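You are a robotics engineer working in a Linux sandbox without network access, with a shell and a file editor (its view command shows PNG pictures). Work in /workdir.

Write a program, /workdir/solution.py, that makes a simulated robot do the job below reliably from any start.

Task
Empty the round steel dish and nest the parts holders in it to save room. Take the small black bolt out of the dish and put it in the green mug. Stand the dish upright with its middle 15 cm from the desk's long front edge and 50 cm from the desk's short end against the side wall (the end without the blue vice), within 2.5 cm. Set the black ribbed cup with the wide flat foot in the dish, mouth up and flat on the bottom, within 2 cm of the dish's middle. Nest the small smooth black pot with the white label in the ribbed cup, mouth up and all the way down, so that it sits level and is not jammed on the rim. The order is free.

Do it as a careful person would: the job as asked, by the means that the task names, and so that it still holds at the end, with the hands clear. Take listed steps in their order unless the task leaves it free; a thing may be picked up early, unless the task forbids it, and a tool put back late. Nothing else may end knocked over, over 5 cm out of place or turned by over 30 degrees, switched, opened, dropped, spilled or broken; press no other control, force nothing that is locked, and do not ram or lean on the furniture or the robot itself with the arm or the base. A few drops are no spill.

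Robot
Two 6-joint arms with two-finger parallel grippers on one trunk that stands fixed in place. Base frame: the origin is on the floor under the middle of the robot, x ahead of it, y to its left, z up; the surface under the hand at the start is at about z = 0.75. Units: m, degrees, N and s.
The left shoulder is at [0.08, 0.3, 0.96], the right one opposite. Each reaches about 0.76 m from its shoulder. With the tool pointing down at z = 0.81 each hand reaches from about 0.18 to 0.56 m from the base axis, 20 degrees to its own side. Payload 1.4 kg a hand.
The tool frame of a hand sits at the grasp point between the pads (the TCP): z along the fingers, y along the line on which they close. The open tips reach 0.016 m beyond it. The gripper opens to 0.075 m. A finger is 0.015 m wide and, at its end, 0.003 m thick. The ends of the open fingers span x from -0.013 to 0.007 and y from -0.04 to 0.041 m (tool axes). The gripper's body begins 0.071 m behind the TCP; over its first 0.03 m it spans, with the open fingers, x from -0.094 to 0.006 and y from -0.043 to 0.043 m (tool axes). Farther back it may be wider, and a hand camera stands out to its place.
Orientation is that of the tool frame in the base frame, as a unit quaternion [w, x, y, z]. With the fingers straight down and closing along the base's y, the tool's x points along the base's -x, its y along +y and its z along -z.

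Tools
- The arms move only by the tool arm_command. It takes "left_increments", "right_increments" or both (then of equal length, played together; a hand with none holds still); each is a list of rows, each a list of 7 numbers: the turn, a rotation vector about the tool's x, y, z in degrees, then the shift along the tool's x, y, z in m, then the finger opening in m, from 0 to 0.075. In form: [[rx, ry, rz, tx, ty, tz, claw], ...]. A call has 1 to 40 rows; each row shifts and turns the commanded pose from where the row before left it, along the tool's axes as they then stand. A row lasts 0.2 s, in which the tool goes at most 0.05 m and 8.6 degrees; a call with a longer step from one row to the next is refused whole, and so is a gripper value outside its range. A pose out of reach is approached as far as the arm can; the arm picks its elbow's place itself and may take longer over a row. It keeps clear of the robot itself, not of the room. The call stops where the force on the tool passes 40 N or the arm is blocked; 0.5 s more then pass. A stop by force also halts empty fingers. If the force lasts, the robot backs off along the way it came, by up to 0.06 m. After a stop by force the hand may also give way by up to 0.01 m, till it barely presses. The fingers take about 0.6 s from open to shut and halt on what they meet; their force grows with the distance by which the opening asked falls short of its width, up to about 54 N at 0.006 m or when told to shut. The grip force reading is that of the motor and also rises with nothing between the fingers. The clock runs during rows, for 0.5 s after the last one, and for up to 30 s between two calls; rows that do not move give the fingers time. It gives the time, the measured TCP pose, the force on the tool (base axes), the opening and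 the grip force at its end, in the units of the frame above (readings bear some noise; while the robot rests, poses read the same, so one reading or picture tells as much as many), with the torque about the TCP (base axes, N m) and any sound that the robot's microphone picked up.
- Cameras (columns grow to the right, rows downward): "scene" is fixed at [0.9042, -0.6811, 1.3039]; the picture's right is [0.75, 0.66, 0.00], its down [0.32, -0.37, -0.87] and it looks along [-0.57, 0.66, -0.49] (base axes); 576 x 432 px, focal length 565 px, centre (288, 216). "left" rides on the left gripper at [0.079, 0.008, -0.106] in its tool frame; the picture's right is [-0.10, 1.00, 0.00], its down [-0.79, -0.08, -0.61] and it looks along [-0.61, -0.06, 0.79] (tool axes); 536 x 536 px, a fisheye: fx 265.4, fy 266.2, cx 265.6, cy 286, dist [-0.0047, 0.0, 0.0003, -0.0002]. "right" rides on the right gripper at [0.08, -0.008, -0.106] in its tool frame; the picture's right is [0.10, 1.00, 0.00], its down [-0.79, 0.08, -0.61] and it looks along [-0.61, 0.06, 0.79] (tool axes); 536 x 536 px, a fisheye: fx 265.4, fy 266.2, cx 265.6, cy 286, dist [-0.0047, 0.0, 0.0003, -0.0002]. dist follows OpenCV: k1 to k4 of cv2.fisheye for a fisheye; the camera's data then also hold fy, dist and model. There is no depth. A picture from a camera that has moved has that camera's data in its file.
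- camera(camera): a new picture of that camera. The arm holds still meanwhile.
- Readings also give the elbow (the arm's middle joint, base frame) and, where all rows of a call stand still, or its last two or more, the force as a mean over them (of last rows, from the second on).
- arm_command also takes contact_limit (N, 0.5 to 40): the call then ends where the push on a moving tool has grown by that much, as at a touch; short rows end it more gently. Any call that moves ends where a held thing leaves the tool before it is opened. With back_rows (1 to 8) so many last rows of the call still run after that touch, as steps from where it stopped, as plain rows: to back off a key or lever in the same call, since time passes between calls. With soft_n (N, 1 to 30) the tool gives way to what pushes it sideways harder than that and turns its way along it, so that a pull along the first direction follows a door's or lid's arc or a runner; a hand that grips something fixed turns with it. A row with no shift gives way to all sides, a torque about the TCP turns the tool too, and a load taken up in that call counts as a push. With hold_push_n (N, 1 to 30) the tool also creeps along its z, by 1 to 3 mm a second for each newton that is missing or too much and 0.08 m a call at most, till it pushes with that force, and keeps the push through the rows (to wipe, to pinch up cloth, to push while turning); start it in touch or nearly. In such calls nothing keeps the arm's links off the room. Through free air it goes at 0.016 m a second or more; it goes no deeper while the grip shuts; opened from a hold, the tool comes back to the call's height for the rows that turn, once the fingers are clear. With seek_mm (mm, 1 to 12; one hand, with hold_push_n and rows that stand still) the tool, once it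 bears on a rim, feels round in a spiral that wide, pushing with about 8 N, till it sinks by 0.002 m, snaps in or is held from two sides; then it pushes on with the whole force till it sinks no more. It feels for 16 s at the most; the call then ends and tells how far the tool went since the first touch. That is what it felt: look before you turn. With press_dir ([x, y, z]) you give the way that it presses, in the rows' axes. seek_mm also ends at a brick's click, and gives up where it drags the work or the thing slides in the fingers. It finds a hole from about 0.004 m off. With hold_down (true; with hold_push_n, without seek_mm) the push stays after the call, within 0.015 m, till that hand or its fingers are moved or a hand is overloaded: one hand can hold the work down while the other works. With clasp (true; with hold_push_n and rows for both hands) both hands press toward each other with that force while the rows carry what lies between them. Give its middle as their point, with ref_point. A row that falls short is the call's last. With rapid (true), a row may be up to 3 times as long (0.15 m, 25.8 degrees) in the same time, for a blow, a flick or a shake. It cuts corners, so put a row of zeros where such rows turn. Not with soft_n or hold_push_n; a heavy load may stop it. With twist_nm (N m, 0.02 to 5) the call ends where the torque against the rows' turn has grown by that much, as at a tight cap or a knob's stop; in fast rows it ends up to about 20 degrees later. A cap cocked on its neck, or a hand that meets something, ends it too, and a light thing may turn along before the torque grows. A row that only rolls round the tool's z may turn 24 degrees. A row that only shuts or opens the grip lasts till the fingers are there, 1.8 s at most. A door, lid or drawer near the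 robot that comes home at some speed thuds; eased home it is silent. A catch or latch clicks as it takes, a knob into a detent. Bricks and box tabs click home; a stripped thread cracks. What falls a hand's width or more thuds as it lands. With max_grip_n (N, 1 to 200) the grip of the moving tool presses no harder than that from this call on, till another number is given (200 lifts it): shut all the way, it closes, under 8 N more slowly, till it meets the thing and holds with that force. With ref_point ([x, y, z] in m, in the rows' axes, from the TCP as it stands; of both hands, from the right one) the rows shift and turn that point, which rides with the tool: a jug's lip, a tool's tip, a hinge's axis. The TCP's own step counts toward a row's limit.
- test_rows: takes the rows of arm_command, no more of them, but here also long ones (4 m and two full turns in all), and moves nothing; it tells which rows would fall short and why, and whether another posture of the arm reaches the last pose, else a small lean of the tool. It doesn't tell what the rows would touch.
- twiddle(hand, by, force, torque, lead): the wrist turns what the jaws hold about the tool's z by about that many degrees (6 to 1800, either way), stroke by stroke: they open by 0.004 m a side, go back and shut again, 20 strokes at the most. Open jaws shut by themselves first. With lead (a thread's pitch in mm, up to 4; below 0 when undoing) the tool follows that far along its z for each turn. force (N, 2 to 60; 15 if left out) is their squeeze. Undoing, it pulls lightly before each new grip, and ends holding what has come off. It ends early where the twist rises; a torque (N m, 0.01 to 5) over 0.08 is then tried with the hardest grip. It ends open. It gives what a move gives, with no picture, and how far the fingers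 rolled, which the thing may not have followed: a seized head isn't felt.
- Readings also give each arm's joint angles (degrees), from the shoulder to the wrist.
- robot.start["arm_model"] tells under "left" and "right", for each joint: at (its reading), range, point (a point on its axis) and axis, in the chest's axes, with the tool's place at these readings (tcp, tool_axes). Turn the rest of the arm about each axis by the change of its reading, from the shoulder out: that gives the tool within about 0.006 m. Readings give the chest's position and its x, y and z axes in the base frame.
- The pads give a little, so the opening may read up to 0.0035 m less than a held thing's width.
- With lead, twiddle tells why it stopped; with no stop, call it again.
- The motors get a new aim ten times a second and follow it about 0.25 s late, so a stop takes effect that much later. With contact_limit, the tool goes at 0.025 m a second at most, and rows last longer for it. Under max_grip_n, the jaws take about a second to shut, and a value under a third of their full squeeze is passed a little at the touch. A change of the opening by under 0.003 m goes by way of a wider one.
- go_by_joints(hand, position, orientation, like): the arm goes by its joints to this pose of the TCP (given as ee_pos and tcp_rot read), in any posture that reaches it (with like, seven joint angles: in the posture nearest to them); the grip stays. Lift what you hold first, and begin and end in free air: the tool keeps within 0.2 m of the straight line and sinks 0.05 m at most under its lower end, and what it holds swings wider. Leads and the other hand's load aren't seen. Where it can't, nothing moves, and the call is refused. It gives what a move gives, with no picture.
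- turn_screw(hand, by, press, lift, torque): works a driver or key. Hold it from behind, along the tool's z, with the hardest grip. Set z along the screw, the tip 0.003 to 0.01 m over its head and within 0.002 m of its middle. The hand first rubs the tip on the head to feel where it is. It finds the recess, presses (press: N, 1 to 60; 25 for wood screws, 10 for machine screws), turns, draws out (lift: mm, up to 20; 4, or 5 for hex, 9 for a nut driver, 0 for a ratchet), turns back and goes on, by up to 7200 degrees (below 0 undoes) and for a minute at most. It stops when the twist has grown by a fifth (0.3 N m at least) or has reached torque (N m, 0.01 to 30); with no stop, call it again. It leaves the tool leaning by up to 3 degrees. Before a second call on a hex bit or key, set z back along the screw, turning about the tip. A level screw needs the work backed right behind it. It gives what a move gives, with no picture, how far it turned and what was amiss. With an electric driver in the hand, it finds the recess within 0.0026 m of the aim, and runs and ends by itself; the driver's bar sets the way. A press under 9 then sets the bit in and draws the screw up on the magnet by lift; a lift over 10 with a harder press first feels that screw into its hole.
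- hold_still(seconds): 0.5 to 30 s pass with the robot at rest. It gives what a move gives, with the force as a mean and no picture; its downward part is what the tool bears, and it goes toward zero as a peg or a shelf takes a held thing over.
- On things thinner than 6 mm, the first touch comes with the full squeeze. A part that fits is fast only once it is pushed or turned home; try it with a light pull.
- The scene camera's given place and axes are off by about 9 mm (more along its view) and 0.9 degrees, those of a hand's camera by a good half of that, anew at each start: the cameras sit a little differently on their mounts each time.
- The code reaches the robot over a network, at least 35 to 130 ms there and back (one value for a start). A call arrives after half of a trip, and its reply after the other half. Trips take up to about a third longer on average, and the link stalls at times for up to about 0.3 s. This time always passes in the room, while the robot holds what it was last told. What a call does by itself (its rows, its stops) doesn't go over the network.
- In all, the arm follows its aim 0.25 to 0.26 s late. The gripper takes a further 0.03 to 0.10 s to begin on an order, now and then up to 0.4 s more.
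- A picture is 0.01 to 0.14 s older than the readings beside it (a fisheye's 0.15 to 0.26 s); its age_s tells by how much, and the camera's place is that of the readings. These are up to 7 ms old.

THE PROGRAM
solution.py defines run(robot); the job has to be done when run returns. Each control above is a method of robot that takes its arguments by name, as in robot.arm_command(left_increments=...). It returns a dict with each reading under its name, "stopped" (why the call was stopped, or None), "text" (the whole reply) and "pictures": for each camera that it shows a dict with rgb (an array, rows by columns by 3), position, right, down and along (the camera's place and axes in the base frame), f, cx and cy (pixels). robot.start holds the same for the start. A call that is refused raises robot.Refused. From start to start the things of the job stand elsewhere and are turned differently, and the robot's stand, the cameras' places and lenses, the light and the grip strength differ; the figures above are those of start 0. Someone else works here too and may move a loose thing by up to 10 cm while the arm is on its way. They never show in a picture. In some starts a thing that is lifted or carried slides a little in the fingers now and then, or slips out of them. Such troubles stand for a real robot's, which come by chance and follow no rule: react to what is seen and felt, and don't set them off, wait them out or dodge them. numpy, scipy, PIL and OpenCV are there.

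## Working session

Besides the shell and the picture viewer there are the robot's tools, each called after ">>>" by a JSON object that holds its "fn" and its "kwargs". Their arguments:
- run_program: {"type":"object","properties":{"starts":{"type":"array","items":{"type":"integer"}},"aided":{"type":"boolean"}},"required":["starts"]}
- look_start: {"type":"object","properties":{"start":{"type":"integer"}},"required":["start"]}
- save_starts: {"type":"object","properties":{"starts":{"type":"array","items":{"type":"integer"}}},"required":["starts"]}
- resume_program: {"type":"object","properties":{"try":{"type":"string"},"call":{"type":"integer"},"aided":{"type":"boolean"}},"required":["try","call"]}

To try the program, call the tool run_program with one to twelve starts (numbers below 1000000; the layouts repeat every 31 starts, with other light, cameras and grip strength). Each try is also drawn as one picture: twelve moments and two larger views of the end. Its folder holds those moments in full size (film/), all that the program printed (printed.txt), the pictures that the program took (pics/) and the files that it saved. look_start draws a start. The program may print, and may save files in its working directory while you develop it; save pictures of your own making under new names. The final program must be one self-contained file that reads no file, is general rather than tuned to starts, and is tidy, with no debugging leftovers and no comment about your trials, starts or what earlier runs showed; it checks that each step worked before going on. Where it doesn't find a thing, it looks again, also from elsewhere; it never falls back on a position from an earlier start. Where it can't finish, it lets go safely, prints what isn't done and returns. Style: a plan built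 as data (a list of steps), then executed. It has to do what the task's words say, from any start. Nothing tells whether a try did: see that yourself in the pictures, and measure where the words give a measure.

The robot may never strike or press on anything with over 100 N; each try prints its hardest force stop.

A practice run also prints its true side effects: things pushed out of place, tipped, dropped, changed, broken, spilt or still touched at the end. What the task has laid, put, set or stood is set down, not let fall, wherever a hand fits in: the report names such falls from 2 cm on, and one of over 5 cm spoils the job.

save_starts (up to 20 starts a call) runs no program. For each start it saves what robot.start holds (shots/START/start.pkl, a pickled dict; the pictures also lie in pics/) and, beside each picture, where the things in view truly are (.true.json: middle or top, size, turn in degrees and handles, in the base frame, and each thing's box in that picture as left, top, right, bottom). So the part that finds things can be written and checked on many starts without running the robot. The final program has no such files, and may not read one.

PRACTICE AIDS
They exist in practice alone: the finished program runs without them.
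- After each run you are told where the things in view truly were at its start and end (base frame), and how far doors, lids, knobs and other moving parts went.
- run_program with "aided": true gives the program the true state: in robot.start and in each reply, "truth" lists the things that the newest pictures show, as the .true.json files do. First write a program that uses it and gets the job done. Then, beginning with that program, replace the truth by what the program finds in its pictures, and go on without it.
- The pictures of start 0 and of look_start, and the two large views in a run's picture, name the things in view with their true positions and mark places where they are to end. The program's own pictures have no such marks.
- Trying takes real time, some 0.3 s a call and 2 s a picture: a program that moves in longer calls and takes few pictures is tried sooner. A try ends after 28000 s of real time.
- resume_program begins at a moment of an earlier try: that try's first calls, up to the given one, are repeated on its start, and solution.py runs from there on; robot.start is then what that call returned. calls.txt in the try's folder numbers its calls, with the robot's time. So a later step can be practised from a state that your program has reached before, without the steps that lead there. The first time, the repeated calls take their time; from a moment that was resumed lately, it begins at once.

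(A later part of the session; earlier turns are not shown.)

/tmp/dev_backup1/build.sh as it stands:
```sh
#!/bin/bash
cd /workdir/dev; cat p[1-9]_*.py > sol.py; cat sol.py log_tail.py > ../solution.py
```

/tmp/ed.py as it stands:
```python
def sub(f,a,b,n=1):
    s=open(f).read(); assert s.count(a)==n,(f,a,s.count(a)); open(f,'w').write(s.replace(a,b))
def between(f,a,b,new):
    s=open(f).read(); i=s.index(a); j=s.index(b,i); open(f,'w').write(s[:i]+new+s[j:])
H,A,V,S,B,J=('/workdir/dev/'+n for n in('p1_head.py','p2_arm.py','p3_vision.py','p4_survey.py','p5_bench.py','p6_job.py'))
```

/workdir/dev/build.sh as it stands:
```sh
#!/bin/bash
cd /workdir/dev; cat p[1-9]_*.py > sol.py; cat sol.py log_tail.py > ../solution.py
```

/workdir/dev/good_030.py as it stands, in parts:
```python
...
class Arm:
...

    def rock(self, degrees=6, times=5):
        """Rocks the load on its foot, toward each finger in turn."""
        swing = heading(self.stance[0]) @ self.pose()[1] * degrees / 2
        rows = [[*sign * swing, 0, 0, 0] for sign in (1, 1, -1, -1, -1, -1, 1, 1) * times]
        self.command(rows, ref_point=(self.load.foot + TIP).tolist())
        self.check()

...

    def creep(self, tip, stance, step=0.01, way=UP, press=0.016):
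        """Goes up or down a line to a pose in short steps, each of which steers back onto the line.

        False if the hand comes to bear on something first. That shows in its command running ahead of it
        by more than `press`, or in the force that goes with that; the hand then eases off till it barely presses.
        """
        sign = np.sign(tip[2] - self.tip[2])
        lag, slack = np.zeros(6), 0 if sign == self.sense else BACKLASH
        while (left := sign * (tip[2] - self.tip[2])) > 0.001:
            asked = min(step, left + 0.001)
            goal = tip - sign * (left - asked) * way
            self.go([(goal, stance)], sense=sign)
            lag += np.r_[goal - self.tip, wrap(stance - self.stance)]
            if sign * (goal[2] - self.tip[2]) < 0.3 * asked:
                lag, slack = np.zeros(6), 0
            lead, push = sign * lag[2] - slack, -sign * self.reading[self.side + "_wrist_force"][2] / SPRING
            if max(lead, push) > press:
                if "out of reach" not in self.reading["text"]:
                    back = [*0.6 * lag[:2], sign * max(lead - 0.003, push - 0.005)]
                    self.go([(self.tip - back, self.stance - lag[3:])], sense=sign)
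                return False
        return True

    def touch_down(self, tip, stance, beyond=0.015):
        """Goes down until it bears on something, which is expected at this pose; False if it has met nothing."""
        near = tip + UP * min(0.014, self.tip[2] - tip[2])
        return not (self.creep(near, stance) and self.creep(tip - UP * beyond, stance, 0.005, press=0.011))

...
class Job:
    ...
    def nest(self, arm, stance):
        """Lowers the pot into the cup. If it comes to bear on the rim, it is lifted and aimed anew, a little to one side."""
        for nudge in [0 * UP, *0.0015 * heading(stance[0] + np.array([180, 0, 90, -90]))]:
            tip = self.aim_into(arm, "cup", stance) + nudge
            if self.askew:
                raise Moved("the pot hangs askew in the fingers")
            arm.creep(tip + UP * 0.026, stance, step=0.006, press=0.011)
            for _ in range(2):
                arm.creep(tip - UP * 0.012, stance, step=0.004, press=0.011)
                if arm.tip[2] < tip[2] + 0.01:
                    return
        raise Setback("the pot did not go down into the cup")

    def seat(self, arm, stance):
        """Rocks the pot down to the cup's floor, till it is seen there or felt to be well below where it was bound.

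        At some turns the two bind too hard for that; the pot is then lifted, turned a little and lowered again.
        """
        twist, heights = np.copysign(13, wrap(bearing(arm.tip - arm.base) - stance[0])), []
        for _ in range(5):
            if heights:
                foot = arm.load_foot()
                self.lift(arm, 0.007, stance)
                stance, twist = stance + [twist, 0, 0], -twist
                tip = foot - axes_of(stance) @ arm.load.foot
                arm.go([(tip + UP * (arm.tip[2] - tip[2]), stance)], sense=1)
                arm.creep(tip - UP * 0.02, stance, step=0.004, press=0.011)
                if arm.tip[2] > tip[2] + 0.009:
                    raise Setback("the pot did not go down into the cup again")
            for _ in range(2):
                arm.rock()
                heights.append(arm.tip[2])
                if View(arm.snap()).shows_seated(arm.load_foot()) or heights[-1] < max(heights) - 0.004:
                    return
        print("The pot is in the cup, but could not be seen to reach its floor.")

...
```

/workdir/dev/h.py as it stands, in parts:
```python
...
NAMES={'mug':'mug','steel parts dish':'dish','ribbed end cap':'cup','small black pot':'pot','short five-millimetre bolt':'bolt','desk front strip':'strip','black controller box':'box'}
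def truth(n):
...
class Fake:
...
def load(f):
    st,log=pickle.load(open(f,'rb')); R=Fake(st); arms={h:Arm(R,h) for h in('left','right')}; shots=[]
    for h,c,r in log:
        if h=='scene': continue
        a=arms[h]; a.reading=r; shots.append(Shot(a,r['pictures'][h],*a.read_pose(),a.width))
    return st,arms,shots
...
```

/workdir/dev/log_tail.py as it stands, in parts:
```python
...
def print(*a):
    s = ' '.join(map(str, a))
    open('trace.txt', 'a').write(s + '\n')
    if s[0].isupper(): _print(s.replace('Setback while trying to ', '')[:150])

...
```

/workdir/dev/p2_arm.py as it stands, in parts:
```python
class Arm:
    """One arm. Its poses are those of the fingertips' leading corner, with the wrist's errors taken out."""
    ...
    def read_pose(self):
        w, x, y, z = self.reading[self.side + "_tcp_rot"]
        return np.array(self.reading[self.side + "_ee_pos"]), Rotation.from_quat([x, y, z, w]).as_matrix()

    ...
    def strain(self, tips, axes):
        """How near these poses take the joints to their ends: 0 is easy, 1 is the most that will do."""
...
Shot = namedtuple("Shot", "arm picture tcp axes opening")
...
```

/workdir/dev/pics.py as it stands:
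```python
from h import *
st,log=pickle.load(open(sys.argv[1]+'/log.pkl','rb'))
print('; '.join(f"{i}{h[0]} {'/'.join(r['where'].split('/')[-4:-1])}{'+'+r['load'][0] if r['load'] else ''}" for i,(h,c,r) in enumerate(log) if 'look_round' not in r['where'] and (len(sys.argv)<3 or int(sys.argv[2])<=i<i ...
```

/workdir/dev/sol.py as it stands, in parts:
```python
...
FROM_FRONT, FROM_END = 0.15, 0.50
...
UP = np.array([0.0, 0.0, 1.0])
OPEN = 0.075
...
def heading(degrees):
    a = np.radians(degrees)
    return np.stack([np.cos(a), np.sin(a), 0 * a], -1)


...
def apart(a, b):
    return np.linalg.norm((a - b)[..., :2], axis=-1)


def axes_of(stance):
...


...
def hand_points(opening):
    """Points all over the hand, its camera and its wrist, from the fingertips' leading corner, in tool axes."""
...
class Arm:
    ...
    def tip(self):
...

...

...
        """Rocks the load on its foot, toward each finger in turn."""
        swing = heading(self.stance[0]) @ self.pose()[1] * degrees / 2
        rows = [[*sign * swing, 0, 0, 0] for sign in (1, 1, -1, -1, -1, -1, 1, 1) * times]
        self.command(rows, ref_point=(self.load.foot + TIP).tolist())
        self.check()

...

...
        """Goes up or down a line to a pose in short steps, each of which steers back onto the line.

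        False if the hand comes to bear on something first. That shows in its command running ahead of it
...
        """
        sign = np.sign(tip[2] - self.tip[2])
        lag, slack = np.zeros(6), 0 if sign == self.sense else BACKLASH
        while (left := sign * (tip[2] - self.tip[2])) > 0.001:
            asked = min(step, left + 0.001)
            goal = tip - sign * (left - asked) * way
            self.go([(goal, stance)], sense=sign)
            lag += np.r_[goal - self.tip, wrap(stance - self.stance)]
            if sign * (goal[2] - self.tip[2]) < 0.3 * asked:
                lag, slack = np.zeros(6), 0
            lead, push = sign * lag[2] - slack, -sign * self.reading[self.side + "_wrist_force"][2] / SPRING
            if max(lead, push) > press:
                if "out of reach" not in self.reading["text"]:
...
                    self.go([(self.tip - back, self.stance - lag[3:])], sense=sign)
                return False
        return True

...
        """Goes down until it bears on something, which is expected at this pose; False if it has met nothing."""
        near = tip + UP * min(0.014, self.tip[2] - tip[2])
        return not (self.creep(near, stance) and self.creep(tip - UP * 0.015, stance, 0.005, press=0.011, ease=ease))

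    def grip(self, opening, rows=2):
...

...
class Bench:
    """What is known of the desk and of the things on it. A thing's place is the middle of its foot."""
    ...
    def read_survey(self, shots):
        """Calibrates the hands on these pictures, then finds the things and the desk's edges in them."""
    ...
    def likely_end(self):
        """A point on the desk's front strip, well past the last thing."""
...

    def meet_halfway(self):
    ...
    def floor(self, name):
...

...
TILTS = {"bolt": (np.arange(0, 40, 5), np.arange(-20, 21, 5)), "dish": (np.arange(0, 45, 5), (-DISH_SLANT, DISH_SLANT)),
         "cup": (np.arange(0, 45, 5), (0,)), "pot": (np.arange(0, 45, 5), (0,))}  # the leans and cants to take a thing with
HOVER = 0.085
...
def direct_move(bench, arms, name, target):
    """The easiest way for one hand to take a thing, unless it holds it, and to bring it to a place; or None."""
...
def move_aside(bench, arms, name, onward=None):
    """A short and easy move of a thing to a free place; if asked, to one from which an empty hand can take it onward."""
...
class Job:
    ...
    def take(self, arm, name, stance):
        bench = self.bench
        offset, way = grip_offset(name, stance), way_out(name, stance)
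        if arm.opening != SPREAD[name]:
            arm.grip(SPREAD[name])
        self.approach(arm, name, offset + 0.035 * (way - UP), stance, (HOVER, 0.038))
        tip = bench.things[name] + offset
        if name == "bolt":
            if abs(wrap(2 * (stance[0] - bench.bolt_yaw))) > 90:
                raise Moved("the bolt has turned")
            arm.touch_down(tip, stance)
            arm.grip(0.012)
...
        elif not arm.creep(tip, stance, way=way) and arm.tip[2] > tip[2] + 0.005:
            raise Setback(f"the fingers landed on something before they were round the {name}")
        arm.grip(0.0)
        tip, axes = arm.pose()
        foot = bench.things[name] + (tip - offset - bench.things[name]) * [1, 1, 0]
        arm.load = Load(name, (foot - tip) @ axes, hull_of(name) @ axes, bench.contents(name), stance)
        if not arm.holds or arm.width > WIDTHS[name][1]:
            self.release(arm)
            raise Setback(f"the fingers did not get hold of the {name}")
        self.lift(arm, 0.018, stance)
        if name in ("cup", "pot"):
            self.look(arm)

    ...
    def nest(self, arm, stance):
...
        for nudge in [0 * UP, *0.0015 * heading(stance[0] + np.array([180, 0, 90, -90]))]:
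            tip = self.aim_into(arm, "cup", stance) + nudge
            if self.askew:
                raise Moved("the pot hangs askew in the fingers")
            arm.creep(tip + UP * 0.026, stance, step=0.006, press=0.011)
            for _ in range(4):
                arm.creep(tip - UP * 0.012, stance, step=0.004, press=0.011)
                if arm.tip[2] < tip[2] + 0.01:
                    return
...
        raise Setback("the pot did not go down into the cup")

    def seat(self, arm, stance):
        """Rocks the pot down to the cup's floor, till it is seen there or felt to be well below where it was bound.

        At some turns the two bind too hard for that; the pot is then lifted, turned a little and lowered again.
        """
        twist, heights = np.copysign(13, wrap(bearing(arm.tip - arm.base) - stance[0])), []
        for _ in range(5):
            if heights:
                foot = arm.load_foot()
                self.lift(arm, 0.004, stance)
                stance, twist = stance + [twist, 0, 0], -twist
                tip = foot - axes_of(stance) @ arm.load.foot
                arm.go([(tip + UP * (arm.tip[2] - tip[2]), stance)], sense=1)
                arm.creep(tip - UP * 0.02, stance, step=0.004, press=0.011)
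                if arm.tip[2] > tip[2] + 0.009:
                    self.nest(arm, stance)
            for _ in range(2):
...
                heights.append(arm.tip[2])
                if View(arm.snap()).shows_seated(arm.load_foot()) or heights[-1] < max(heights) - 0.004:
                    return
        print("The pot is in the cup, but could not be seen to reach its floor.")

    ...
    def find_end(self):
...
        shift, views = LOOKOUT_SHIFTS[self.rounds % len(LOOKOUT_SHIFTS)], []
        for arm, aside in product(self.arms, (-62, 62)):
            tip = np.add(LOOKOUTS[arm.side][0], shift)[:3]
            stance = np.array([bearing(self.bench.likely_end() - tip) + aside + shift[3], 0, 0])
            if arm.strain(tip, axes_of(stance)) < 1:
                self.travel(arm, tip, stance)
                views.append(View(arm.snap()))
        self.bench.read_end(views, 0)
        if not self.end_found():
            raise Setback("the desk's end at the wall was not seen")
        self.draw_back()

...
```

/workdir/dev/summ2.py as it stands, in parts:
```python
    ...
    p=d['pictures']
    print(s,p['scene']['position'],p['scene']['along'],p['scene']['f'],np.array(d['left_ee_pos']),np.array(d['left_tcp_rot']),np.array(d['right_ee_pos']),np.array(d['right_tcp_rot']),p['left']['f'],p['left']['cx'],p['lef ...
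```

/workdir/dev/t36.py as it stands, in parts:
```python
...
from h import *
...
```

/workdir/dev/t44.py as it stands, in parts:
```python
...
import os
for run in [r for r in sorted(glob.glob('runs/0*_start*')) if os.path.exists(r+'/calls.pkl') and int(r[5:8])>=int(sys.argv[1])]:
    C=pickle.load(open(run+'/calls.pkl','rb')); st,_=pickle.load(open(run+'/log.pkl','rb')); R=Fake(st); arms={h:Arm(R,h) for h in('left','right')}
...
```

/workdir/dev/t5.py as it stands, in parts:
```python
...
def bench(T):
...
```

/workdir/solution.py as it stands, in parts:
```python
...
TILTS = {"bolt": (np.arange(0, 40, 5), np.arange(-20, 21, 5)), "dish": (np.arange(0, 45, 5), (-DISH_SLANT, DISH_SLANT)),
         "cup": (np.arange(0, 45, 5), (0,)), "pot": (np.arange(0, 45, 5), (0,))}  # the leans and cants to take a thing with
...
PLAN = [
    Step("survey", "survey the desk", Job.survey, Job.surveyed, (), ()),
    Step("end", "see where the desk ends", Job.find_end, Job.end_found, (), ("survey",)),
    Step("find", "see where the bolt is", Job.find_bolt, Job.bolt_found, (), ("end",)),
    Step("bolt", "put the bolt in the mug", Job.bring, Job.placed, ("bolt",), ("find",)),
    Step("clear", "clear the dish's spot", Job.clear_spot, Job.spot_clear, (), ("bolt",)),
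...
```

>>> {"fn": "resume_program", "kwargs": {"try": "030_start44", "call": 216, "aided": true}}

```text
start 44: the program ran to its end; ended at 232 s after 6 calls; force stops 0; side effects: black pot is still touched; picture: runs/035_start44/film.png
truly, at the start (base frame, m): short five-millimetre bolt middle [0.51, -0.091, 0.767], turned -90.0 degrees; mug middle [0.457, -0.239, 0.797], turned -78.0 degrees; steel parts dish middle [0.51, -0.08, 0.771], turned -90.0 degrees; desk front strip top [0.495, -0.55, 0.75], turned -90.0 degrees; ribbed end cap middle [0.557, 0.397, 0.762], turned 68.0 degrees; small black pot middle [0.449, 0.271, 0.767], turned -156.0 degrees; cross screwdriver middle [0.665, -0.5, 0.765], turned -82.0 degrees; vented controller lid middle [0.709, -0.072, 0.784], turned -61.0 degrees; black controller box middle [0.716, -0.069, 0.766], turned -69.0 degrees
truly, at the end (base frame, m): mug middle [0.457, -0.239, 0.797], turned -78.0 degrees; steel parts dish middle [0.522, 0.103, 0.771], turned -69.0 degrees; desk front strip top [0.495, -0.55, 0.75], turned -90.0 degrees; ribbed end cap middle [0.52, 0.103, 0.776], turned 36.0 degrees; small black pot middle [0.52, 0.103, 0.789], turned -176.0 degrees; medium eight-millimetre bolt middle [0.658, 0.223, 0.755], turned -80.0 degrees; vented controller lid middle [0.709, -0.072, 0.784], turned -61.0 degrees; black controller box middle [0.716, -0.069, 0.766], turned -69.0 degrees; long six-millimetre bolt middle [0.795, 0.113, 0.754], turned 110.0 degrees; black controller box cord middle [0.817, 0.178, 0.764]; long eight-millimetre bolt middle [0.651, 0.513, 0.755], turned -100.0 degrees; controller plug middle [0.918, 0.3, 0.88], turned -90.0 degrees
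runs/030_start44 (16, -8, [-3, -2], 1)
3 (7, -7, [-3, 0], 1) (4, -6, [-2, 0], 2)
```

>>> {"fn": "resume_program", "kwargs": {"try": "020_start41", "call": 204, "aided": true}}

```text
start 41: the program ran to its end; ended at 253 s after 7 calls; force stops 0; side effects: black pot is still touched; picture: runs/036_start41/film.png
truly, at the start (base frame, m): short five-millimetre bolt middle [0.261, -0.46, 0.767], turned -135.0 degrees; mug middle [0.099, -0.53, 0.797], turned -49.0 degrees; steel parts dish middle [0.269, -0.453, 0.771], turned -135.0 degrees; ribbed end cap middle [0.584, -0.223, 0.762], turned 114.0 degrees; small black pot middle [0.486, -0.135, 0.767], turned -71.0 degrees; vented controller lid middle [0.415, -0.588, 0.784], turned -106.0 degrees; black controller box middle [0.422, -0.59, 0.766], turned -114.0 degrees; medium eight-millimetre bolt middle [0.587, -0.343, 0.755], turned -125.0 degrees
truly, at the end (base frame, m): mug middle [0.099, -0.53, 0.797], turned -50.0 degrees; steel parts dish middle [0.397, -0.341, 0.771], turned -104.0 degrees; ribbed end cap middle [0.394, -0.34, 0.776], turned 94.0 degrees; small black pot middle [0.394, -0.34, 0.79], turned -101.0 degrees; medium eight-millimetre bolt middle [0.587, -0.343, 0.755], turned -125.0 degrees; controller power button middle [0.416, -0.543, 0.768], slid to -0.0 (shut 0.0, open 0.002); vented controller lid middle [0.415, -0.588, 0.784], turned -106.0 degrees; black controller box middle [0.422, -0.59, 0.766], turned -114.0 degrees; long six-millimetre bolt middle [0.607, -0.518, 0.754], turned 65.0 degrees; black controller box cord middle [0.668, -0.488, 0.764]; short six-millimetre bolt middle [0.63, -0.556, 0.754], turned 15.0 degrees
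truly, parts that move: controller power button slides from 0 (shut) to 2 (open) mm: -0 at the start, -0 to -0 on the way, -0 at the end
runs/020_start41 (16, 11, [-2, -1], 2)
3 (14, 11, [-2, 0], 2) (5, 11, [-3, 1], 2)
```

```bash
cd /workdir && python3 - <<'E'
exec(open('/tmp/ed.py').read())
sub(J,'''        """Lowers the pot into the cup. If it comes to bear on the rim, it is lifted and aimed anew, a little to one side."""
''','''        """Lowers the pot into the cup. If it catches on the rim, it is wiggled, and then aimed anew a little to one side."""
''')
sub(J,'''            for _ in range(2):
                arm.creep(tip - UP * 0.012, stance, step=0.004, press=0.011)
                if arm.tip[2] < tip[2] + 0.01:
                    return
        raise''','''            for _ in range(4):
                arm.creep(tip - UP * 0.012, stance, step=0.004, press=0.011)
                if arm.tip[2] < tip[2] + 0.01:
                    return
                arm.rock(3, 2)
                tip[:2] = arm.tip[:2]
            arm.creep(tip + UP * 0.03, stance, step=0.004)
        raise''')
sub(J,'''                arm.rock()
''','''                arm.rock(6, 5)
''')
sub(A,"def rock(self, degrees=6, times=5):","def rock(self, degrees, times):")
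sub(A,"def creep(self, tip, stance, step=0.01, way=UP, press=0.016):","def creep(self, tip, stance, step=0.01, way=UP, press=0.016, ease=1.0):")
sub(A,'''        by more than `press`, or in the force that goes with that; the hand then eases off till it barely presses.
''','''        by more than `press`, or in the force that goes with that; the hand then takes back the share `ease` of its push.
''')
sub(A,'''                    back = [*0.6 * lag[:2], sign * max(lead - 0.003, push - 0.005)]
''','''                    back = [*0.6 * lag[:2], sign * ease * max(lead - 0.003, push - 0.005)]
''')
sub(A,'''    def touch_down(self, tip, stance, beyond=0.015):
''','''    def touch_down(self, tip, stance, ease=1.0):
''')
sub(A,'''self.creep(tip - UP * beyond, stance, 0.005, press=0.011))''','''self.creep(tip - UP * 0.015, stance, 0.005, press=0.011, ease=ease))''')
sub(J,'''            arm.grip(0.012)
            arm.touch_down(tip, stance)
''','''            arm.grip(0.012)
            arm.touch_down(tip, stance, ease=0.4)
''')
sub(B,'''        return (self.front + 0.13) * self.inward + max(foot @ self.along + 0.25 for foot in self.things.values()) * self.along
''','''        last = max(foot @ self.along for foot in self.things.values())
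        return (self.front + 0.13) * self.inward + (last + 0.25) * self.along
''')
sub(J,'''        """Turns the hands so that the desk's end shows beside their fingers; from one try to the next, a little otherwise."""
''','''        """Turns the hands so that the desk's end shows beside their fingers."""
''')
E
bash dev/build.sh; awk 'length>125' dev/sol.py; grep -n "beyond" dev/sol.py; python3 -c "import ast;ast.parse(open('/workdir/solution.py').read())"; tail -3 solution.py
```

```text
818:    def note(self, name, foot, beyond=0.0):
821:        if apart(shift, 0) >= beyond:
    if t is not None and not isinstance(t, Setback):
        import traceback; _print('CRASH', ''.join(traceback.format_exception(t))[-900:])
    return t
```

>>> {"fn": "run_program", "kwargs": {"starts": [4,66,27,65,29,44,41,48], "aided": true}}

```text
start 4: the program ran to its end; ended at 608 s after 413 calls; force stops 0; side effects: none; picture: runs/037_start4/film.png
truly, at the start (base frame, m): short five-millimetre bolt middle [0.261, -0.39, 0.767], turned -135.0 degrees; mug middle [0.038, -0.511, 0.797], turned 95.0 degrees; steel parts dish middle [0.269, -0.382, 0.771], turned -135.0 degrees; ribbed end cap middle [0.651, -0.089, 0.762], turned 102.0 degrees; small black pot middle [0.535, -0.028, 0.767], turned 178.0 degrees; controller power button middle [0.416, -0.472, 0.768], slid to -0.0 (shut 0.0, open 0.002); medium eight-millimetre bolt middle [0.587, -0.273, 0.755], turned -125.0 degrees; vented controller lid middle [0.415, -0.517, 0.784], turned -106.0 degrees; black controller box middle [0.422, -0.52, 0.766], turned -114.0 degrees; long six-millimetre bolt middle [0.607, -0.448, 0.754], turned 65.0 degrees; black controller box cord middle [0.668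, -0.417, 0.764]; short six-millimetre bolt middle [0.63, -0.486, 0.754], turned 15.0 degrees; controller plug middle [0.826, -0.402, 0.88], turned -135.0 degrees
truly, at the end (base frame, m): mug middle [0.038, -0.511, 0.797], turned 95.0 degrees; steel parts dish middle [0.401, -0.262, 0.771], turned -108.0 degrees; ribbed end cap middle [0.721, -0.043, 0.762], turned 102.0 degrees; small black pot middle [0.535, -0.028, 0.767], turned 178.0 degrees; vented controller lid middle [0.415, -0.517, 0.784], turned -106.0 degrees; black controller box middle [0.422, -0.52, 0.766], turned -114.0 degrees; medium eight-millimetre bolt middle [0.587, -0.273, 0.755], turned -125.0 degrees; long six-millimetre bolt middle [0.607, -0.448, 0.754], turned 65.0 degrees; short six-millimetre bolt middle [0.63, -0.486, 0.754], turned 15.0 degrees
truly, parts that move: controller power button slides from 0 (shut) to 2 (open) mm: -0 at the start, -0 to -0 on the way, -0 at the end
stand the dish on its spot: the dish has slipped out of the fingers
recover: the right arm was stopped: stopped in row 1 (right hand): the held thing left the tool; the commanded pose is now the measured one
stand the dish on its spot: the dish is not where it was
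set the ribbed cup in the dish: the cup was not seen from close by
set the ribbed cup in the dish: the cup is not where it was
set the ribbed cup in the dish: no hand can move the cup from where it is
set the ribbed cup in the dish: no hand can move the cup from where it is
set the ribbed cup in the dish: no hand can move the cup from where it is
set the ribbed cup in the dish: no hand can move the cup from where it is
set the ribbed cup in the dish: no hand can move the cup from where it is
set the ribbed cup in the dish: no hand can move the cup from where it is
Not done: set the ribbed cup in the dish
Not done: nest the pot in the cup

start 66: the program ran to its end; ended at 434 s after 317 calls; force stops 0; side effects: none; picture: runs/037_start66/film.png
truly, at the start (base frame, m): short five-millimetre bolt middle [0.261, -0.39, 0.767], turned -135.0 degrees; mug middle [0.038, -0.511, 0.797], turned 95.0 degrees; steel parts dish middle [0.269, -0.382, 0.771], turned -135.0 degrees; ribbed end cap middle [0.651, -0.089, 0.762], turned 102.0 degrees; small black pot middle [0.535, -0.028, 0.767], turned 178.0 degrees; vented controller lid middle [0.415, -0.517, 0.784], turned -106.0 degrees; black controller box middle [0.422, -0.52, 0.766], turned -114.0 degrees; medium eight-millimetre bolt middle [0.587, -0.273, 0.755], turned -125.0 degrees; long six-millimetre bolt middle [0.607, -0.448, 0.754], turned 65.0 degrees
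truly, at the end (base frame, m): mug middle [0.038, -0.512, 0.797], turned 96.0 degrees; steel parts dish middle [0.41, -0.256, 0.771], turned -102.0 degrees; ribbed end cap middle [0.42, -0.255, 0.776], turned 95.0 degrees; small black pot middle [0.42, -0.255, 0.785], turned 146.0 degrees; vented controller lid middle [0.415, -0.517, 0.784], turned -106.0 degrees; black controller box middle [0.422, -0.52, 0.766], turned -114.0 degrees; medium eight-millimetre bolt middle [0.587, -0.273, 0.755], turned -125.0 degrees; long six-millimetre bolt middle [0.607, -0.448, 0.754], turned 65.0 degrees; short six-millimetre bolt middle [0.63, -0.486, 0.754], turned 15.0 degrees
truly, parts that move: controller power button slides from 0 (shut) to 2 (open) mm: -0 at the start, -0 to -0 on the way, -0 at the end
survey the desk: the cup was not seen
All done.

start 27: the program ran to its end; ended at 393 s after 294 calls; force stops 0; side effects: none; picture: runs/037_start27/film.png
truly, at the start (base frame, m): short five-millimetre bolt middle [0.56, -0.041, 0.767], turned -90.0 degrees; mug middle [0.51, -0.272, 0.797], turned -155.0 degrees; steel parts dish middle [0.56, -0.03, 0.771], turned -90.0 degrees; desk front strip top [0.545, -0.5, 0.75], turned -90.0 degrees; ribbed end cap middle [0.537, 0.385, 0.762], turned -100.0 degrees; small black pot middle [0.448, 0.292, 0.767], turned 4.0 degrees; cross screwdriver middle [0.715, -0.45, 0.765], turned -82.0 degrees
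truly, at the end (base frame, m): mug middle [0.51, -0.272, 0.797], turned -155.0 degrees; steel parts dish middle [0.568, 0.147, 0.771], turned -71.0 degrees; desk front strip top [0.545, -0.5, 0.75], turned -90.0 degrees; ribbed end cap middle [0.572, 0.148, 0.776], turned -131.0 degrees; small black pot middle [0.572, 0.148, 0.785], turned -3.0 degrees
truly, parts that move: controller power button slides from 0 (shut) to 2 (open) mm: -0 at the start, -0 to -0 on the way, -0 at the end
All done.

start 65: the program ran to its end; ended at 335 s after 281 calls; force stops 0; side effects: none; picture: runs/037_start65/film.png
truly, at the start (base frame, m): short five-millimetre bolt middle [0.56, -0.041, 0.767], turned -90.0 degrees; mug middle [0.476, -0.192, 0.797], turned 126.0 degrees; steel parts dish middle [0.56, -0.03, 0.771], turned -90.0 degrees; desk front strip top [0.545, -0.5, 0.75], turned -90.0 degrees; ribbed end cap middle [0.599, 0.308, 0.762], turned -113.0 degrees; small black pot middle [0.476, 0.397, 0.767], turned 121.0 degrees; cross screwdriver middle [0.715, -0.45, 0.765], turned -82.0 degrees; yellow bolt middle [0.715, -0.59, 0.768], turned -78.0 degrees; yellow nut middle [0.715, -0.59, 0.764], turned -78.0 degrees
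truly, at the end (base frame, m): mug middle [0.476, -0.192, 0.797], turned 126.0 degrees; steel parts dish middle [0.573, 0.15, 0.771], turned -72.0 degrees; desk front strip top [0.545, -0.5, 0.75], turned -90.0 degrees; ribbed end cap middle [0.577, 0.152, 0.776], turned -141.0 degrees; small black pot middle [0.577, 0.152, 0.785], turned 91.0 degrees
truly, parts that move: controller power button slides from 0 (shut) to 2 (open) mm: -0 at the start, -0 to -0 on the way, -0 at the end
All done.

start 29: the program ran to its end; ended at 317 s after 259 calls; force stops 0; side effects: none; picture: runs/037_start29/film.png
truly, at the start (base frame, m): short five-millimetre bolt middle [0.46, -0.041, 0.767], turned -90.0 degrees; mug middle [0.4, -0.264, 0.797], turned -74.0 degrees; steel parts dish middle [0.46, -0.03, 0.771], turned -90.0 degrees; desk front strip top [0.445, -0.5, 0.75], turned -90.0 degrees; ribbed end cap middle [0.391, 0.402, 0.762], turned -31.0 degrees; small black pot middle [0.414, 0.308, 0.767], turned -81.0 degrees; cross screwdriver middle [0.615, -0.45, 0.765], turned -82.0 degrees; yellow bolt middle [0.615, -0.59, 0.768], turned -78.0 degrees; yellow nut middle [0.615, -0.59, 0.764], turned -78.0 degrees; vented controller lid middle [0.659, -0.022, 0.784], turned -61.0 degrees; black controller box middle [0.666, -0.019, 0.766], turned -69.0 degrees; medium spanner middle [0.73, -0.52, 0.754], turned -28.0 degrees; big silver bolt middle [0.65, -0.65, 0.771], turned -78.0 degrees; big silver nut middle [0.65, -0.65, 0.765], turned -78.0 degrees; medium eight-millimetre bolt middle [0.608, 0.273, 0.755], turned -80.0 degrees
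truly, at the end (base frame, m): mug middle [0.4, -0.264, 0.797], turned -74.0 degrees; steel parts dish middle [0.473, 0.15, 0.771], turned -66.0 degrees; desk front strip top [0.445, -0.5, 0.75], turned -90.0 degrees; ribbed end cap middle [0.474, 0.15, 0.776], turned -74.0 degrees; small black pot middle [0.474, 0.15, 0.785], turned -100.0 degrees; medium eight-millimetre bolt middle [0.608, 0.273, 0.755], turned -80.0 degrees; cross screwdriver middle [0.615, -0.45, 0.765], turned -82.0 degrees
truly, parts that move: controller power button slides from 0 (shut) to 2 (open) mm: -0 at the start, -0 to -0 on the way, -0 at the end
All done.

start 44: the program ran to its end; ended at 329 s after 271 calls; force stops 0; side effects: none; picture: runs/037_start44/film.png
truly, at the start (base frame, m): short five-millimetre bolt middle [0.51, -0.091, 0.767], turned -90.0 degrees; mug middle [0.457, -0.239, 0.797], turned -78.0 degrees; steel parts dish middle [0.51, -0.08, 0.771], turned -90.0 degrees; desk front strip top [0.495, -0.55, 0.75], turned -90.0 degrees; ribbed end cap middle [0.557, 0.397, 0.762], turned 68.0 degrees; small black pot middle [0.449, 0.271, 0.767], turned -156.0 degrees; cross screwdriver middle [0.665, -0.5, 0.765], turned -82.0 degrees; vented controller lid middle [0.709, -0.072, 0.784], turned -61.0 degrees; black controller box middle [0.716, -0.069, 0.766], turned -69.0 degrees
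truly, at the end (base frame, m): mug middle [0.457, -0.239, 0.797], turned -78.0 degrees; steel parts dish middle [0.522, 0.098, 0.771], turned -72.0 degrees; desk front strip top [0.495, -0.55, 0.75], turned -90.0 degrees; ribbed end cap middle [0.521, 0.099, 0.776], turned 30.0 degrees; small black pot middle [0.521, 0.099, 0.785], turned -176.0 degrees
truly, parts that move: controller power button slides from 0 (shut) to 2 (open) mm: -0 at the start, -0 to -0 on the way, -0 at the end
All done.

start 41: the program ran to its end; ended at 329 s after 263 calls; force stops 0; side effects: none; picture: runs/037_start41/film.png
truly, at the start (base frame, m): short five-millimetre bolt middle [0.261, -0.46, 0.767], turned -135.0 degrees; mug middle [0.099, -0.53, 0.797], turned -49.0 degrees; steel parts dish middle [0.269, -0.453, 0.771], turned -135.0 degrees; ribbed end cap middle [0.584, -0.223, 0.762], turned 114.0 degrees; small black pot middle [0.486, -0.135, 0.767], turned -71.0 degrees; vented controller lid middle [0.415, -0.588, 0.784], turned -106.0 degrees; black controller box middle [0.422, -0.59, 0.766], turned -114.0 degrees; medium eight-millimetre bolt middle [0.587, -0.343, 0.755], turned -125.0 degrees
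truly, at the end (base frame, m): short five-millimetre bolt middle [0.084, -0.517, 0.76], turned -180.0 degrees; mug middle [0.099, -0.53, 0.797], turned -50.0 degrees; steel parts dish middle [0.4, -0.339, 0.771], turned -105.0 degrees; ribbed end cap middle [0.395, -0.337, 0.776], turned 105.0 degrees; small black pot middle [0.395, -0.337, 0.785], turned -101.0 degrees; vented controller lid middle [0.415, -0.588, 0.784], turned -106.0 degrees; black controller box middle [0.422, -0.59, 0.766], turned -114.0 degrees; medium eight-millimetre bolt middle [0.587, -0.343, 0.755], turned -125.0 degrees; long six-millimetre bolt middle [0.607, -0.518, 0.754], turned 65.0 degrees
truly, parts that move: controller power button slides from 0 (shut) to 2 (open) mm: -0 at the start, -0 to -0 on the way, -0 at the end
All done.

start 48: the program ran to its end; ended at 366 s after 286 calls; force stops 0; side effects: none; picture: runs/037_start48/film.png
truly, at the start (base frame, m): short five-millimetre bolt middle [0.46, -0.041, 0.767], turned -90.0 degrees; mug middle [0.438, -0.275, 0.797], turned -68.0 degrees; steel parts dish middle [0.46, -0.03, 0.771], turned -90.0 degrees; desk front strip top [0.445, -0.5, 0.75], turned -90.0 degrees; ribbed end cap middle [0.554, 0.367, 0.762], turned 69.0 degrees; small black pot middle [0.421, 0.398, 0.767], turned 94.0 degrees; medium eight-millimetre bolt middle [0.608, 0.273, 0.755], turned -80.0 degrees; cross screwdriver middle [0.615, -0.45, 0.765], turned -82.0 degrees; long eight-millimetre bolt middle [0.601, 0.563, 0.755], turned -100.0 degrees; yellow bolt middle [0.615, -0.59, 0.768], turned -78.0 degrees; yellow nut middle [0.615, -0.59, 0.764], turned -78.0 degrees; short eight-millimetre bolt middle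 [0.666, 0.549, 0.755], turned -60.0 degrees; vented controller lid middle [0.659, -0.022, 0.784], turned -61.0 degrees; black controller box cord middle [0.767, 0.228, 0.764]; long six-millimetre bolt middle [0.745, 0.163, 0.754], turned 110.0 degrees; black controller box middle [0.666, -0.019, 0.766], turned -69.0 degrees
truly, at the end (base frame, m): mug middle [0.438, -0.275, 0.797], turned -68.0 degrees; steel parts dish middle [0.472, 0.143, 0.771], turned -64.0 degrees; desk front strip top [0.445, -0.5, 0.75], turned -90.0 degrees; ribbed end cap middle [0.472, 0.148, 0.776], turned 42.0 degrees; small black pot middle [0.472, 0.148, 0.785], turned 42.0 degrees; medium eight-millimetre bolt middle [0.608, 0.273, 0.755], turned -80.0 degrees; cross screwdriver middle [0.615, -0.45, 0.765], turned -82.0 degrees
truly, parts that move: controller power button slides from 0 (shut) to 2 (open) mm: -0 at the start, -0 to -0 on the way, -0 at the end
All done.
```

```bash
cd /workdir && python3 dev/ev.py runs/037_start* ; python3 dev/t36.py runs/037_start*; python3 dev/t44.py 37; python3 dev/t43.py 37 | sed -n '6,10p'; python3 dev/ev.py $(ls -d runs/01[2-9]_start* runs/02[01]_start* runs/030_start*) 2>/dev/null | awk -F'|' 'length($2)>2{split($1,a," "); print a[1], $2}'
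```

```text
037_start27 dish [-2, -3] spot [-3, -1] cup 4 pot 0 z4 t0 bolt 21 z760 | 
037_start29 dish [3, 0] spot [1, 2] cup 1 pot 0 z4 t0 bolt 18 z760 | 
037_start4 dish [-2, -2] spot [0, -1] cup 388 pot 187 z-14 t0 bolt 24 z760 | 20:dish [105, 85, 0] t0; 25:cup [70, 46, 0] t0
037_start41 dish [2, -7] spot [-2, -6] cup 5 pot 0 z4 t0 bolt 20 z760 | 
037_start44 dish [2, -2] spot [-1, -1] cup 1 pot 0 z4 t0 bolt 17 z760 | 
037_start48 dish [2, -7] spot [-1, -7] cup 5 pot 0 z4 t0 bolt 12 z760 | 
037_start65 dish [3, 0] spot [3, 2] cup 4 pot 0 z4 t0 bolt 16 z760 | 
037_start66 dish [1, 9] spot [-2, -1] cup 10 pot 0 z4 t0 bolt 14 z760 | 
037_start27 | 5/11 o1 z811.3 > 5/11 z811.4 | 5/11 o3 z811.2 > 5/11 z811.3 wait 11/9 | 0/-1 o2 z806.9 > 1/0 z806.6 = 0/-1 o4
037_start29 | 0/-1 o1 z806.2 > 0/0 z805.9 = 0/0 o1
037_start4  = -4/-1 o388
037_start41 | 0/1 o5 z809.5 > 0/0 z809.7 = 0/0 o5
037_start44 | 5/-8 o3 z810.7 > 4/-6 z809.9 | 4/-6 o1 z810.0 > 1/0 z807.0 = 0/0 o1
037_start48 | 5/-10 o5 z812.6 > 5/-10 z812.2 | 5/-10 o5 z812.2 > 5/-9 z812.1 wait 10/-8 | 3/5 o2 z810.1 > 1/0 z808.6 = 0/0 o5
037_start65 | 15/-7 o4 z818.0 > 13/-6 z815.1 | 3/-4 o5 z805.0 > 0/1 z802.8 = 0/1 o4
037_start66 | 5/-10 o8 z808.5 > 5/-11 z808.3 | 5/-10 o7 z808.3 > 5/-10 z808.3 wait 10/-9 | 1/3 o12 z804.4 > 1/0 z803.7 = 0/0 o10
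037_27 (+1,-1 t1 y11 l26 r53)>5 d2
037_29 (-1,-0 t1 y-3 l16 r44)>0 d2
037_41 (-1,-0 t0 y1 l15 r33)>0 d1
037_44 (+0,-1 t0 y-8 l20 r50)>5 d1
037_48 (-1,-2 t0 y-10 l15 r43)>5 d1
037_65 (+2,-1 t1 y-6 l27 r54)STUCK15 d5 (-1,-0 t1 y-5 l26 r54)>3 d5
037_66 (+0,+0 t1 y-11 l31 r36)>5 d6
bolt2 8 cols r Fz back rise rise2 drift drift2 w
[[222.3   5.6   2.8  -0.1   0.    0.2   0.4   3.4]
 [481.6   6.8   3.2   0.2   0.3   0.4   1.2   5.2]
 [565.9   7.6   3.8   0.3   0.8   0.6   4.    7.5]
 [567.6   7.7   4.4   0.4   1.2   0.6   8.5   7.6]]
```

```bash
cd /workdir && cat > dev/t45.py <<'E'
from h import *
st,_=pickle.load(open('runs/037_start4/log.pkl','rb')); a=Arm(Fake(st),'right'); print(a.links, a.base, a.wrist*1000)
print(st['arm_model']['right']['range'])
r=np.arange(.4,.8,.002)
for lean in range(0,75,5):
    ax=axes_of((0,lean,0)); o=[]
    for z in (.762,.775,.80,.85):
        tips=a.base*[1,1,0]+r[:,None]*heading(0)+UP*z; s=a.strain(tips,np.broadcast_to(ax,(len(r),3,3)))
        o.append('%.0f'%(r[s<1].max()*1000) if (s<1).any() else '-')
    print(lean,o,'lowest hand point %.0f'%((hand_points(OPEN)@ax.T)[:,2].min()*1000))
for n in range(31):
    T=truth(n); B=np.array([[.08,.3,0],[.08,-.3,0]])
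    print(n,*['%s%.0f'%(k[0],apart(B,T[k]).min()*100) for k in('bolt','mug','cup','pot','goal') if k in T],end=' | ' if n%3<2 else '\n')
E
python3 dev/t45.py
```

```text
[np.float64(0.020000000000000004), np.float64(0.26394794941427374), np.float64(0.25228590923791205), np.float64(0.07401979986915842)] [ 0.1 -0.3  1. ] [ -44.    -0.  -166.3]
[[-148.0, 173.0], [-88.0, 118.0], [0.0, 0.0], [2.0, 175.0], [-88.0, 88.0], [2.0, 178.0], [-118.0, 118.0]]
0 ['476', '476', '472', '458'] lowest hand point -0
5 ['500', '498', '492', '480'] lowest hand point -0
10 ['522', '520', '516', '502'] lowest hand point -0
15 ['544', '542', '538', '526'] lowest hand point -0
20 ['568', '566', '562', '550'] lowest hand point -0
25 ['590', '588', '584', '572'] lowest hand point -0
30 ['612', '612', '608', '596'] lowest hand point -0
35 ['634', '634', '630', '620'] lowest hand point -1
40 ['656', '654', '652', '642'] lowest hand point -1
45 ['676', '676', '672', '664'] lowest hand point -1
50 ['694', '694', '692', '686'] lowest hand point -7
55 ['712', '712', '710', '706'] lowest hand point -19
60 ['726', '728', '728', '724'] lowest hand point -31
65 ['740', '740', '742', '740'] lowest hand point -43
70 ['750', '752', '754', '754'] lowest hand point -55
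0 b48 m42 c48 p34 g48 | 1 b48 m45 c49 p36 g48 | 2 b48 m48 c52 p38 g48
3 b55 m42 c52 p41 g51 | 4 b20 m23 c61 p53 g33 | 5 b46 m40 c53 p41 g51
6 b41 m41 c30 p42 g46 | 7 b48 m47 c38 p33 g48 | 8 b43 m47 c33 p29 g44
9 b43 m39 c37 p28 g44 | 10 b24 m22 c51 p44 g33 | 11 b43 m36 c43 p32 g44
12 b48 m48 c43 p37 g48 | 13 b48 m38 c49 p37 g48 | 14 b48 m42 c43 p32 g48
15 b51 m43 c49 p49 g55 | 16 b48 m43 c51 p47 g48 | 17 b46 m35 c48 p35 g42
18 b52 m45 c49 p37 g53 | 19 b48 m46 c44 p33 g48 | 20 b52 m49 c51 p37 g53
21 b46 m39 c52 p36 g51 | 22 b41 m43 c44 p32 g46 | 23 b46 m47 c49 p39 g51
24 b52 m40 c52 p42 g53 | 25 b48 m44 c51 p36 g48 | 26 b43 m32 c40 p35 g44
27 b55 m45 c46 p37 g51 | 28 b48 m42 c44 p47 g48 | 29 b46 m32 c33 p33 g42
30 b48 m36 c42 p41 g48 | 
```

```bash
cd /workdir && cat > dev/t46.py <<'E'
# outside moves: things that shift while no hand is near them
from h import *
import os
N=0
for run in [r for r in sorted(glob.glob('runs/0*_start*')) if os.path.exists(r+'/calls.pkl') and int(r[5:8])>=12]:
    C=pickle.load(open(run+'/calls.pkl','rb')); last={}; o={}
    if not any('truth' in r for n,k,r in C) or len(C)<150: continue
    N+=1
    for i,(n,k,r) in enumerate(C):
        if 'left_ee_pos' not in r: continue
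        for t in r.get('truth',[]):
            nm=NAMES.get(t['name'])
            if nm in('mug','dish','cup','pot'):
                p=np.array(t['centre']); near=min(np.linalg.norm(np.array(r[h+'_ee_pos'])-p) for h in('left','right'))
                if nm in last and apart(p,last[nm])>0.015 and not r.get('load') and abs(p[2]-last[nm][2])<.003: o.setdefault(nm,[]).append('%s@%.0f %s'%(((p-last[nm])[:2]*1000).round().astype(int).tolist(),near*100,r['where'].split('/')[-3]))
                last[nm]=p
    if o: print(run[5:].replace('start',''),o)
print(N)
E
python3 dev/t46.py
```

```text
017_13 {'cup': ['[-5, 45]@8 take']}
018_15 {'cup': ['[-17, -43]@9 take']}
018_17 {'cup': ['[21, 38]@9 take', '[20, 36]@11 take']}
018_22 {'pot': ['[52, -21]@9 take']}
019_25 {'cup': ['[-25, -84]@11 take']}
019_37 {'pot': ['[14, -59]@10 take', '[5, -17]@10 take']}
019_41 {'cup': ['[-15, -18]@7 take', '[-25, -30]@8 take']}
020_38 {'pot': ['[10, -30]@8 take', '[17, -50]@11 take']}
020_39 {'cup': ['[77, -12]@11 take']}
020_42 {'pot': ['[-20, 45]@9 take', '[-12, 26]@10 take']}
020_51 {'cup': ['[-46, 21]@8 take']}
021_45 {'cup': ['[4, -20]@6 take', '[12, -67]@10 take']}
021_48 {'pot': ['[-24, 54]@9 take', '[-10, 23]@10 take']}
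021_50 {'cup': ['[34, -33]@8 take']}
021_54 {'cup': ['[27, 63]@10 take']}
030_32 {'cup': ['[26, 30]@7 take', '[16, 19]@8 play']}
031_27 {'pot': ['[30, 53]@9 take']}
031_65 {'pot': ['[29, 7]@9 take', '[60, 14]@12 take']}
032_41 {'cup': ['[-47, -8]@9 take', '[-39, -6]@11 take']}
037_4 {'cup': ['[50, 33]@9 take', '[20, 13]@10 take']}
77
```

```bash
cd /workdir && python3 - <<'E'
exec(open('/tmp/ed.py').read())
sub(B,'''"cup": (np.arange(0, 45, 5), (0,)), "pot": (np.arange(0, 45, 5), (0,))}''','''"cup": (np.arange(0, 55, 5), (0,)), "pot": (np.arange(0, 55, 5), (0,))}''')
E
bash dev/build.sh
cat > dev/r_tail.py <<'E'

# dev only: go on from a resumed moment with what the logged run knew
import types as _types
_run2 = run
def run(robot):
    run_, pic = RESUME
    st, log = _pickle.load(open('/workdir/' + run_ + '/log.pkl', 'rb'))
    now = dict(robot.start); robot.start = {**st, **{k: v for k, v in now.items() if k not in ('pictures', 'arm_model')}}
    i0 = Job.__init__
    def i(self, rb):
        rb.start = st; i0(self, rb); arms = {a.side: a for a in self.arms}; shots = []
        for h, c, r in log:
            if 'survey' in r['where']:
                a = arms[h]; a.reading = r; shots.append(Shot(a, r['pictures'][h], *a.read_pose(), a.width))
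        self.bench.read_survey(shots); r = log[pic][2]
        self.bench.end = r['spot'] @ self.bench.along + FROM_END; self.bench.front = r['spot'] @ self.bench.inward - FROM_FRONT
        self.bench.surveyed_dish = None; self.bench.things = dict(r['things']); self.bolt_hint = self.bench.floor('mug')
        for a in self.arms: a.reading = now; a.opening = OPEN
        self.busy = arms[log[pic][0]]
    Job.__init__ = i
    _run2(robot)
E
python3 dev/pics.py runs/037_start4 20 60; python3 - <<'E'
import sys; sys.path.insert(0,'dev')
from h import *
st,log=pickle.load(open('runs/037_start4/log.pkl','rb'))
for i in range(23,45): print(i,log[i][1],log[i][0][0],log[i][2]['where'][-30:],log[i][2]['things']['cup']*1000)
E
```

```text
20r take/approach/sight; 21r take/approach/sight; 22r take/approach/sight; 23r play/set_down/confirm; 24r take/approach/sight; 25r take/approach/sight; 26r take/approach/sight; 27l take/approach/sight; 35r take/approach/sight
23 179 r ing/play/set_down/confirm/look [658.1 -85.6 742.6]
24 184 r /play/take/approach/sight/look [658.1 -85.6 742.6]
25 192 r /play/take/approach/sight/look [658.2 -95.1 742.9]
26 198 r /play/take/approach/sight/look [658.2 -95.1 742.9]
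27 200 l /play/take/approach/sight/look [658.2 -95.1 742.9]
28 208 l mpt/attempt/recover/look_round [658.2 -95.1 742.9]
29 212 l mpt/attempt/recover/look_round [658.2 -95.1 742.9]
30 215 l mpt/attempt/recover/look_round [658.2 -95.1 742.9]
31 221 r mpt/attempt/recover/look_round [658.2 -95.1 742.9]
32 225 r mpt/attempt/recover/look_round [658.2 -95.1 742.9]
33 228 r mpt/attempt/recover/look_round [658.2 -95.1 742.9]
34 231 r mpt/attempt/recover/look_round [658.2 -95.1 742.9]
35 235 r /play/take/approach/sight/look [658.2 -95.1 742.9]
36 245 l mpt/attempt/recover/look_round [729.5 -48.  743.5]
37 249 l mpt/attempt/recover/look_round [729.5 -48.  743.5]
38 252 l mpt/attempt/recover/look_round [729.5 -48.  743.5]
39 257 r mpt/attempt/recover/look_round [729.5 -48.  743.5]
40 260 r mpt/attempt/recover/look_round [729.5 -48.  743.5]
41 263 r mpt/attempt/recover/look_round [729.5 -48.  743.5]
42 266 r mpt/attempt/recover/look_round [729.5 -48.  743.5]
43 272 l mpt/attempt/recover/look_round [729.5 -48.  743.5]
44 276 l mpt/attempt/recover/look_round [729.5 -48.  743.5]
```

```bash
cd /workdir && (cat solution.py dev/r_tail.py; cat <<'E'
RESUME=('runs/037_start4',36)
_lb = Job.bring
_first=[1]
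def _b(self,name):
    if _first: _first.clear(); self.busy=self.arms[1]; self.bench.things['cup']=np.array([.724,-.046,.7435])
    _lb(self,name)
PLAN[:]=[s._replace(action=_b) if s.action is _lb else s for s in PLAN]
E
) > /tmp/s.py; cp /tmp/s.py solution.py; sed -n '234,238p' runs/037_start4/calls.txt
```

```text
234 320.2 s arm_command
235 321.5 s hold_still
236 321.6 s camera
237 326.6 s arm_command
238 327.4 s arm_command
```

>>> {"fn": "resume_program", "kwargs": {"try": "037_start4", "call": 236, "aided": true}}

```text
start 4: the program ran to its end; ended at 669 s after 227 calls; force stops 0; side effects: none; picture: runs/038_start4/film.png
truly, at the start (base frame, m): short five-millimetre bolt middle [0.261, -0.39, 0.767], turned -135.0 degrees; mug middle [0.038, -0.511, 0.797], turned 95.0 degrees; steel parts dish middle [0.269, -0.382, 0.771], turned -135.0 degrees; ribbed end cap middle [0.651, -0.089, 0.762], turned 102.0 degrees; small black pot middle [0.535, -0.028, 0.767], turned 178.0 degrees; controller power button middle [0.416, -0.472, 0.768], slid to -0.0 (shut 0.0, open 0.002); medium eight-millimetre bolt middle [0.587, -0.273, 0.755], turned -125.0 degrees; vented controller lid middle [0.415, -0.517, 0.784], turned -106.0 degrees; black controller box middle [0.422, -0.52, 0.766], turned -114.0 degrees; long six-millimetre bolt middle [0.607, -0.448, 0.754], turned 65.0 degrees; black controller box cord middle [0.668, -0.417, 0.764]; short six-millimetre bolt middle [0.63, -0.486, 0.754], turned 15.0 degrees; controller plug middle [0.826, -0.402, 0.88], turned -135.0 degrees
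truly, at the end (base frame, m): mug middle [0.038, -0.511, 0.797], turned 95.0 degrees; steel parts dish middle [0.401, -0.262, 0.771], turned -108.0 degrees; ribbed end cap middle [0.721, -0.043, 0.762], turned 102.0 degrees; small black pot middle [0.535, -0.028, 0.767], turned 178.0 degrees; vented controller lid middle [0.415, -0.517, 0.784], turned -106.0 degrees; black controller box middle [0.422, -0.52, 0.766], turned -114.0 degrees; medium eight-millimetre bolt middle [0.587, -0.273, 0.755], turned -125.0 degrees; long six-millimetre bolt middle [0.607, -0.448, 0.754], turned 65.0 degrees; short six-millimetre bolt middle [0.63, -0.486, 0.754], turned 15.0 degrees
truly, parts that move: controller power button slides from 0 (shut) to 2 (open) mm: -0 at the start, -0 to -0 on the way, -0 at the end
set the ribbed cup in the dish: no hand can move the cup from where it is
set the ribbed cup in the dish: no hand can move the cup from where it is
set the ribbed cup in the dish: no hand can move the cup from where it is
set the ribbed cup in the dish: no hand can move the cup from where it is
set the ribbed cup in the dish: no hand can move the cup from where it is
set the ribbed cup in the dish: no hand can move the cup from where it is
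set the ribbed cup in the dish: no hand can move the cup from where it is
set the ribbed cup in the dish: no hand can move the cup from where it is
Not done: set the ribbed cup in the dish
Not done: nest the pot in the cup
```

```bash
cd /workdir && cat > dev/t47.py <<'E'
from h import *
import sol
st,log=pickle.load(open('runs/037_start66/log.pkl','rb')); R=Fake(st); arms=[Arm(R,h) for h in('left','right')]
i=[i for i,(h,c,r) in enumerate(log) if 'confirm' in r['where']][0]; print(i,log[i][1],log[i+1][1]); r=log[i+1][2]
b=Bench(); b.things=dict(r['things']); b.inward=heading(-45); b.along=heading(45); b.end=r['spot']@b.along+.5; b.front=r['spot']@b.inward-.15
c0=np.array([.655,-.091,.745])
for d in (.05,.07,.09):
    o=[]
    for a in range(-60,120,20):
        b.things['cup']=c0+d*heading(a); m=direct_move(b,arms,'cup',b.floor('dish'))
        if not m:
            try: m=move_aside(b,arms,'cup',b.floor('dish')); o.append('%d:via%d'%(a,m.pick[1])); continue
            except Setback: pass
        o.append('%d:%s'%(a,m and int(m.pick[1])))
    print(d,*o)
E
python3 dev/t47.py
```

```text
27 182 187
0.05 -60:45 -40:50 -20:50 0:50 20:50 40:50 60:50 80:50 100:45
0.07 -60:45 -40:50 -20:50 0:None 20:None 40:None 60:50 80:50 100:45
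0.09 -60:50 -40:50 -20:None 0:None 20:None 40:None 60:None 80:50 100:50
```

```bash
cd /workdir && python3 - <<'E'
exec(open('/tmp/ed.py').read())
sub(B,'''"pot": (np.arange(0, 55, 5), (0,))}''','''"pot": (np.arange(0, 45, 5), (0,))}''')
E
bash dev/build.sh; (cat solution.py dev/r_tail.py; cat <<'E'
RESUME=('runs/037_start66',28)
TILTS['cup']=((50,),(0,))
E
) > /tmp/s.py; cp /tmp/s.py solution.py; sed -n '182,184p' runs/037_start66/calls.txt
```

```text
182 249.2 s hold_still
183 249.3 s camera
184 251.3 s arm_command
```

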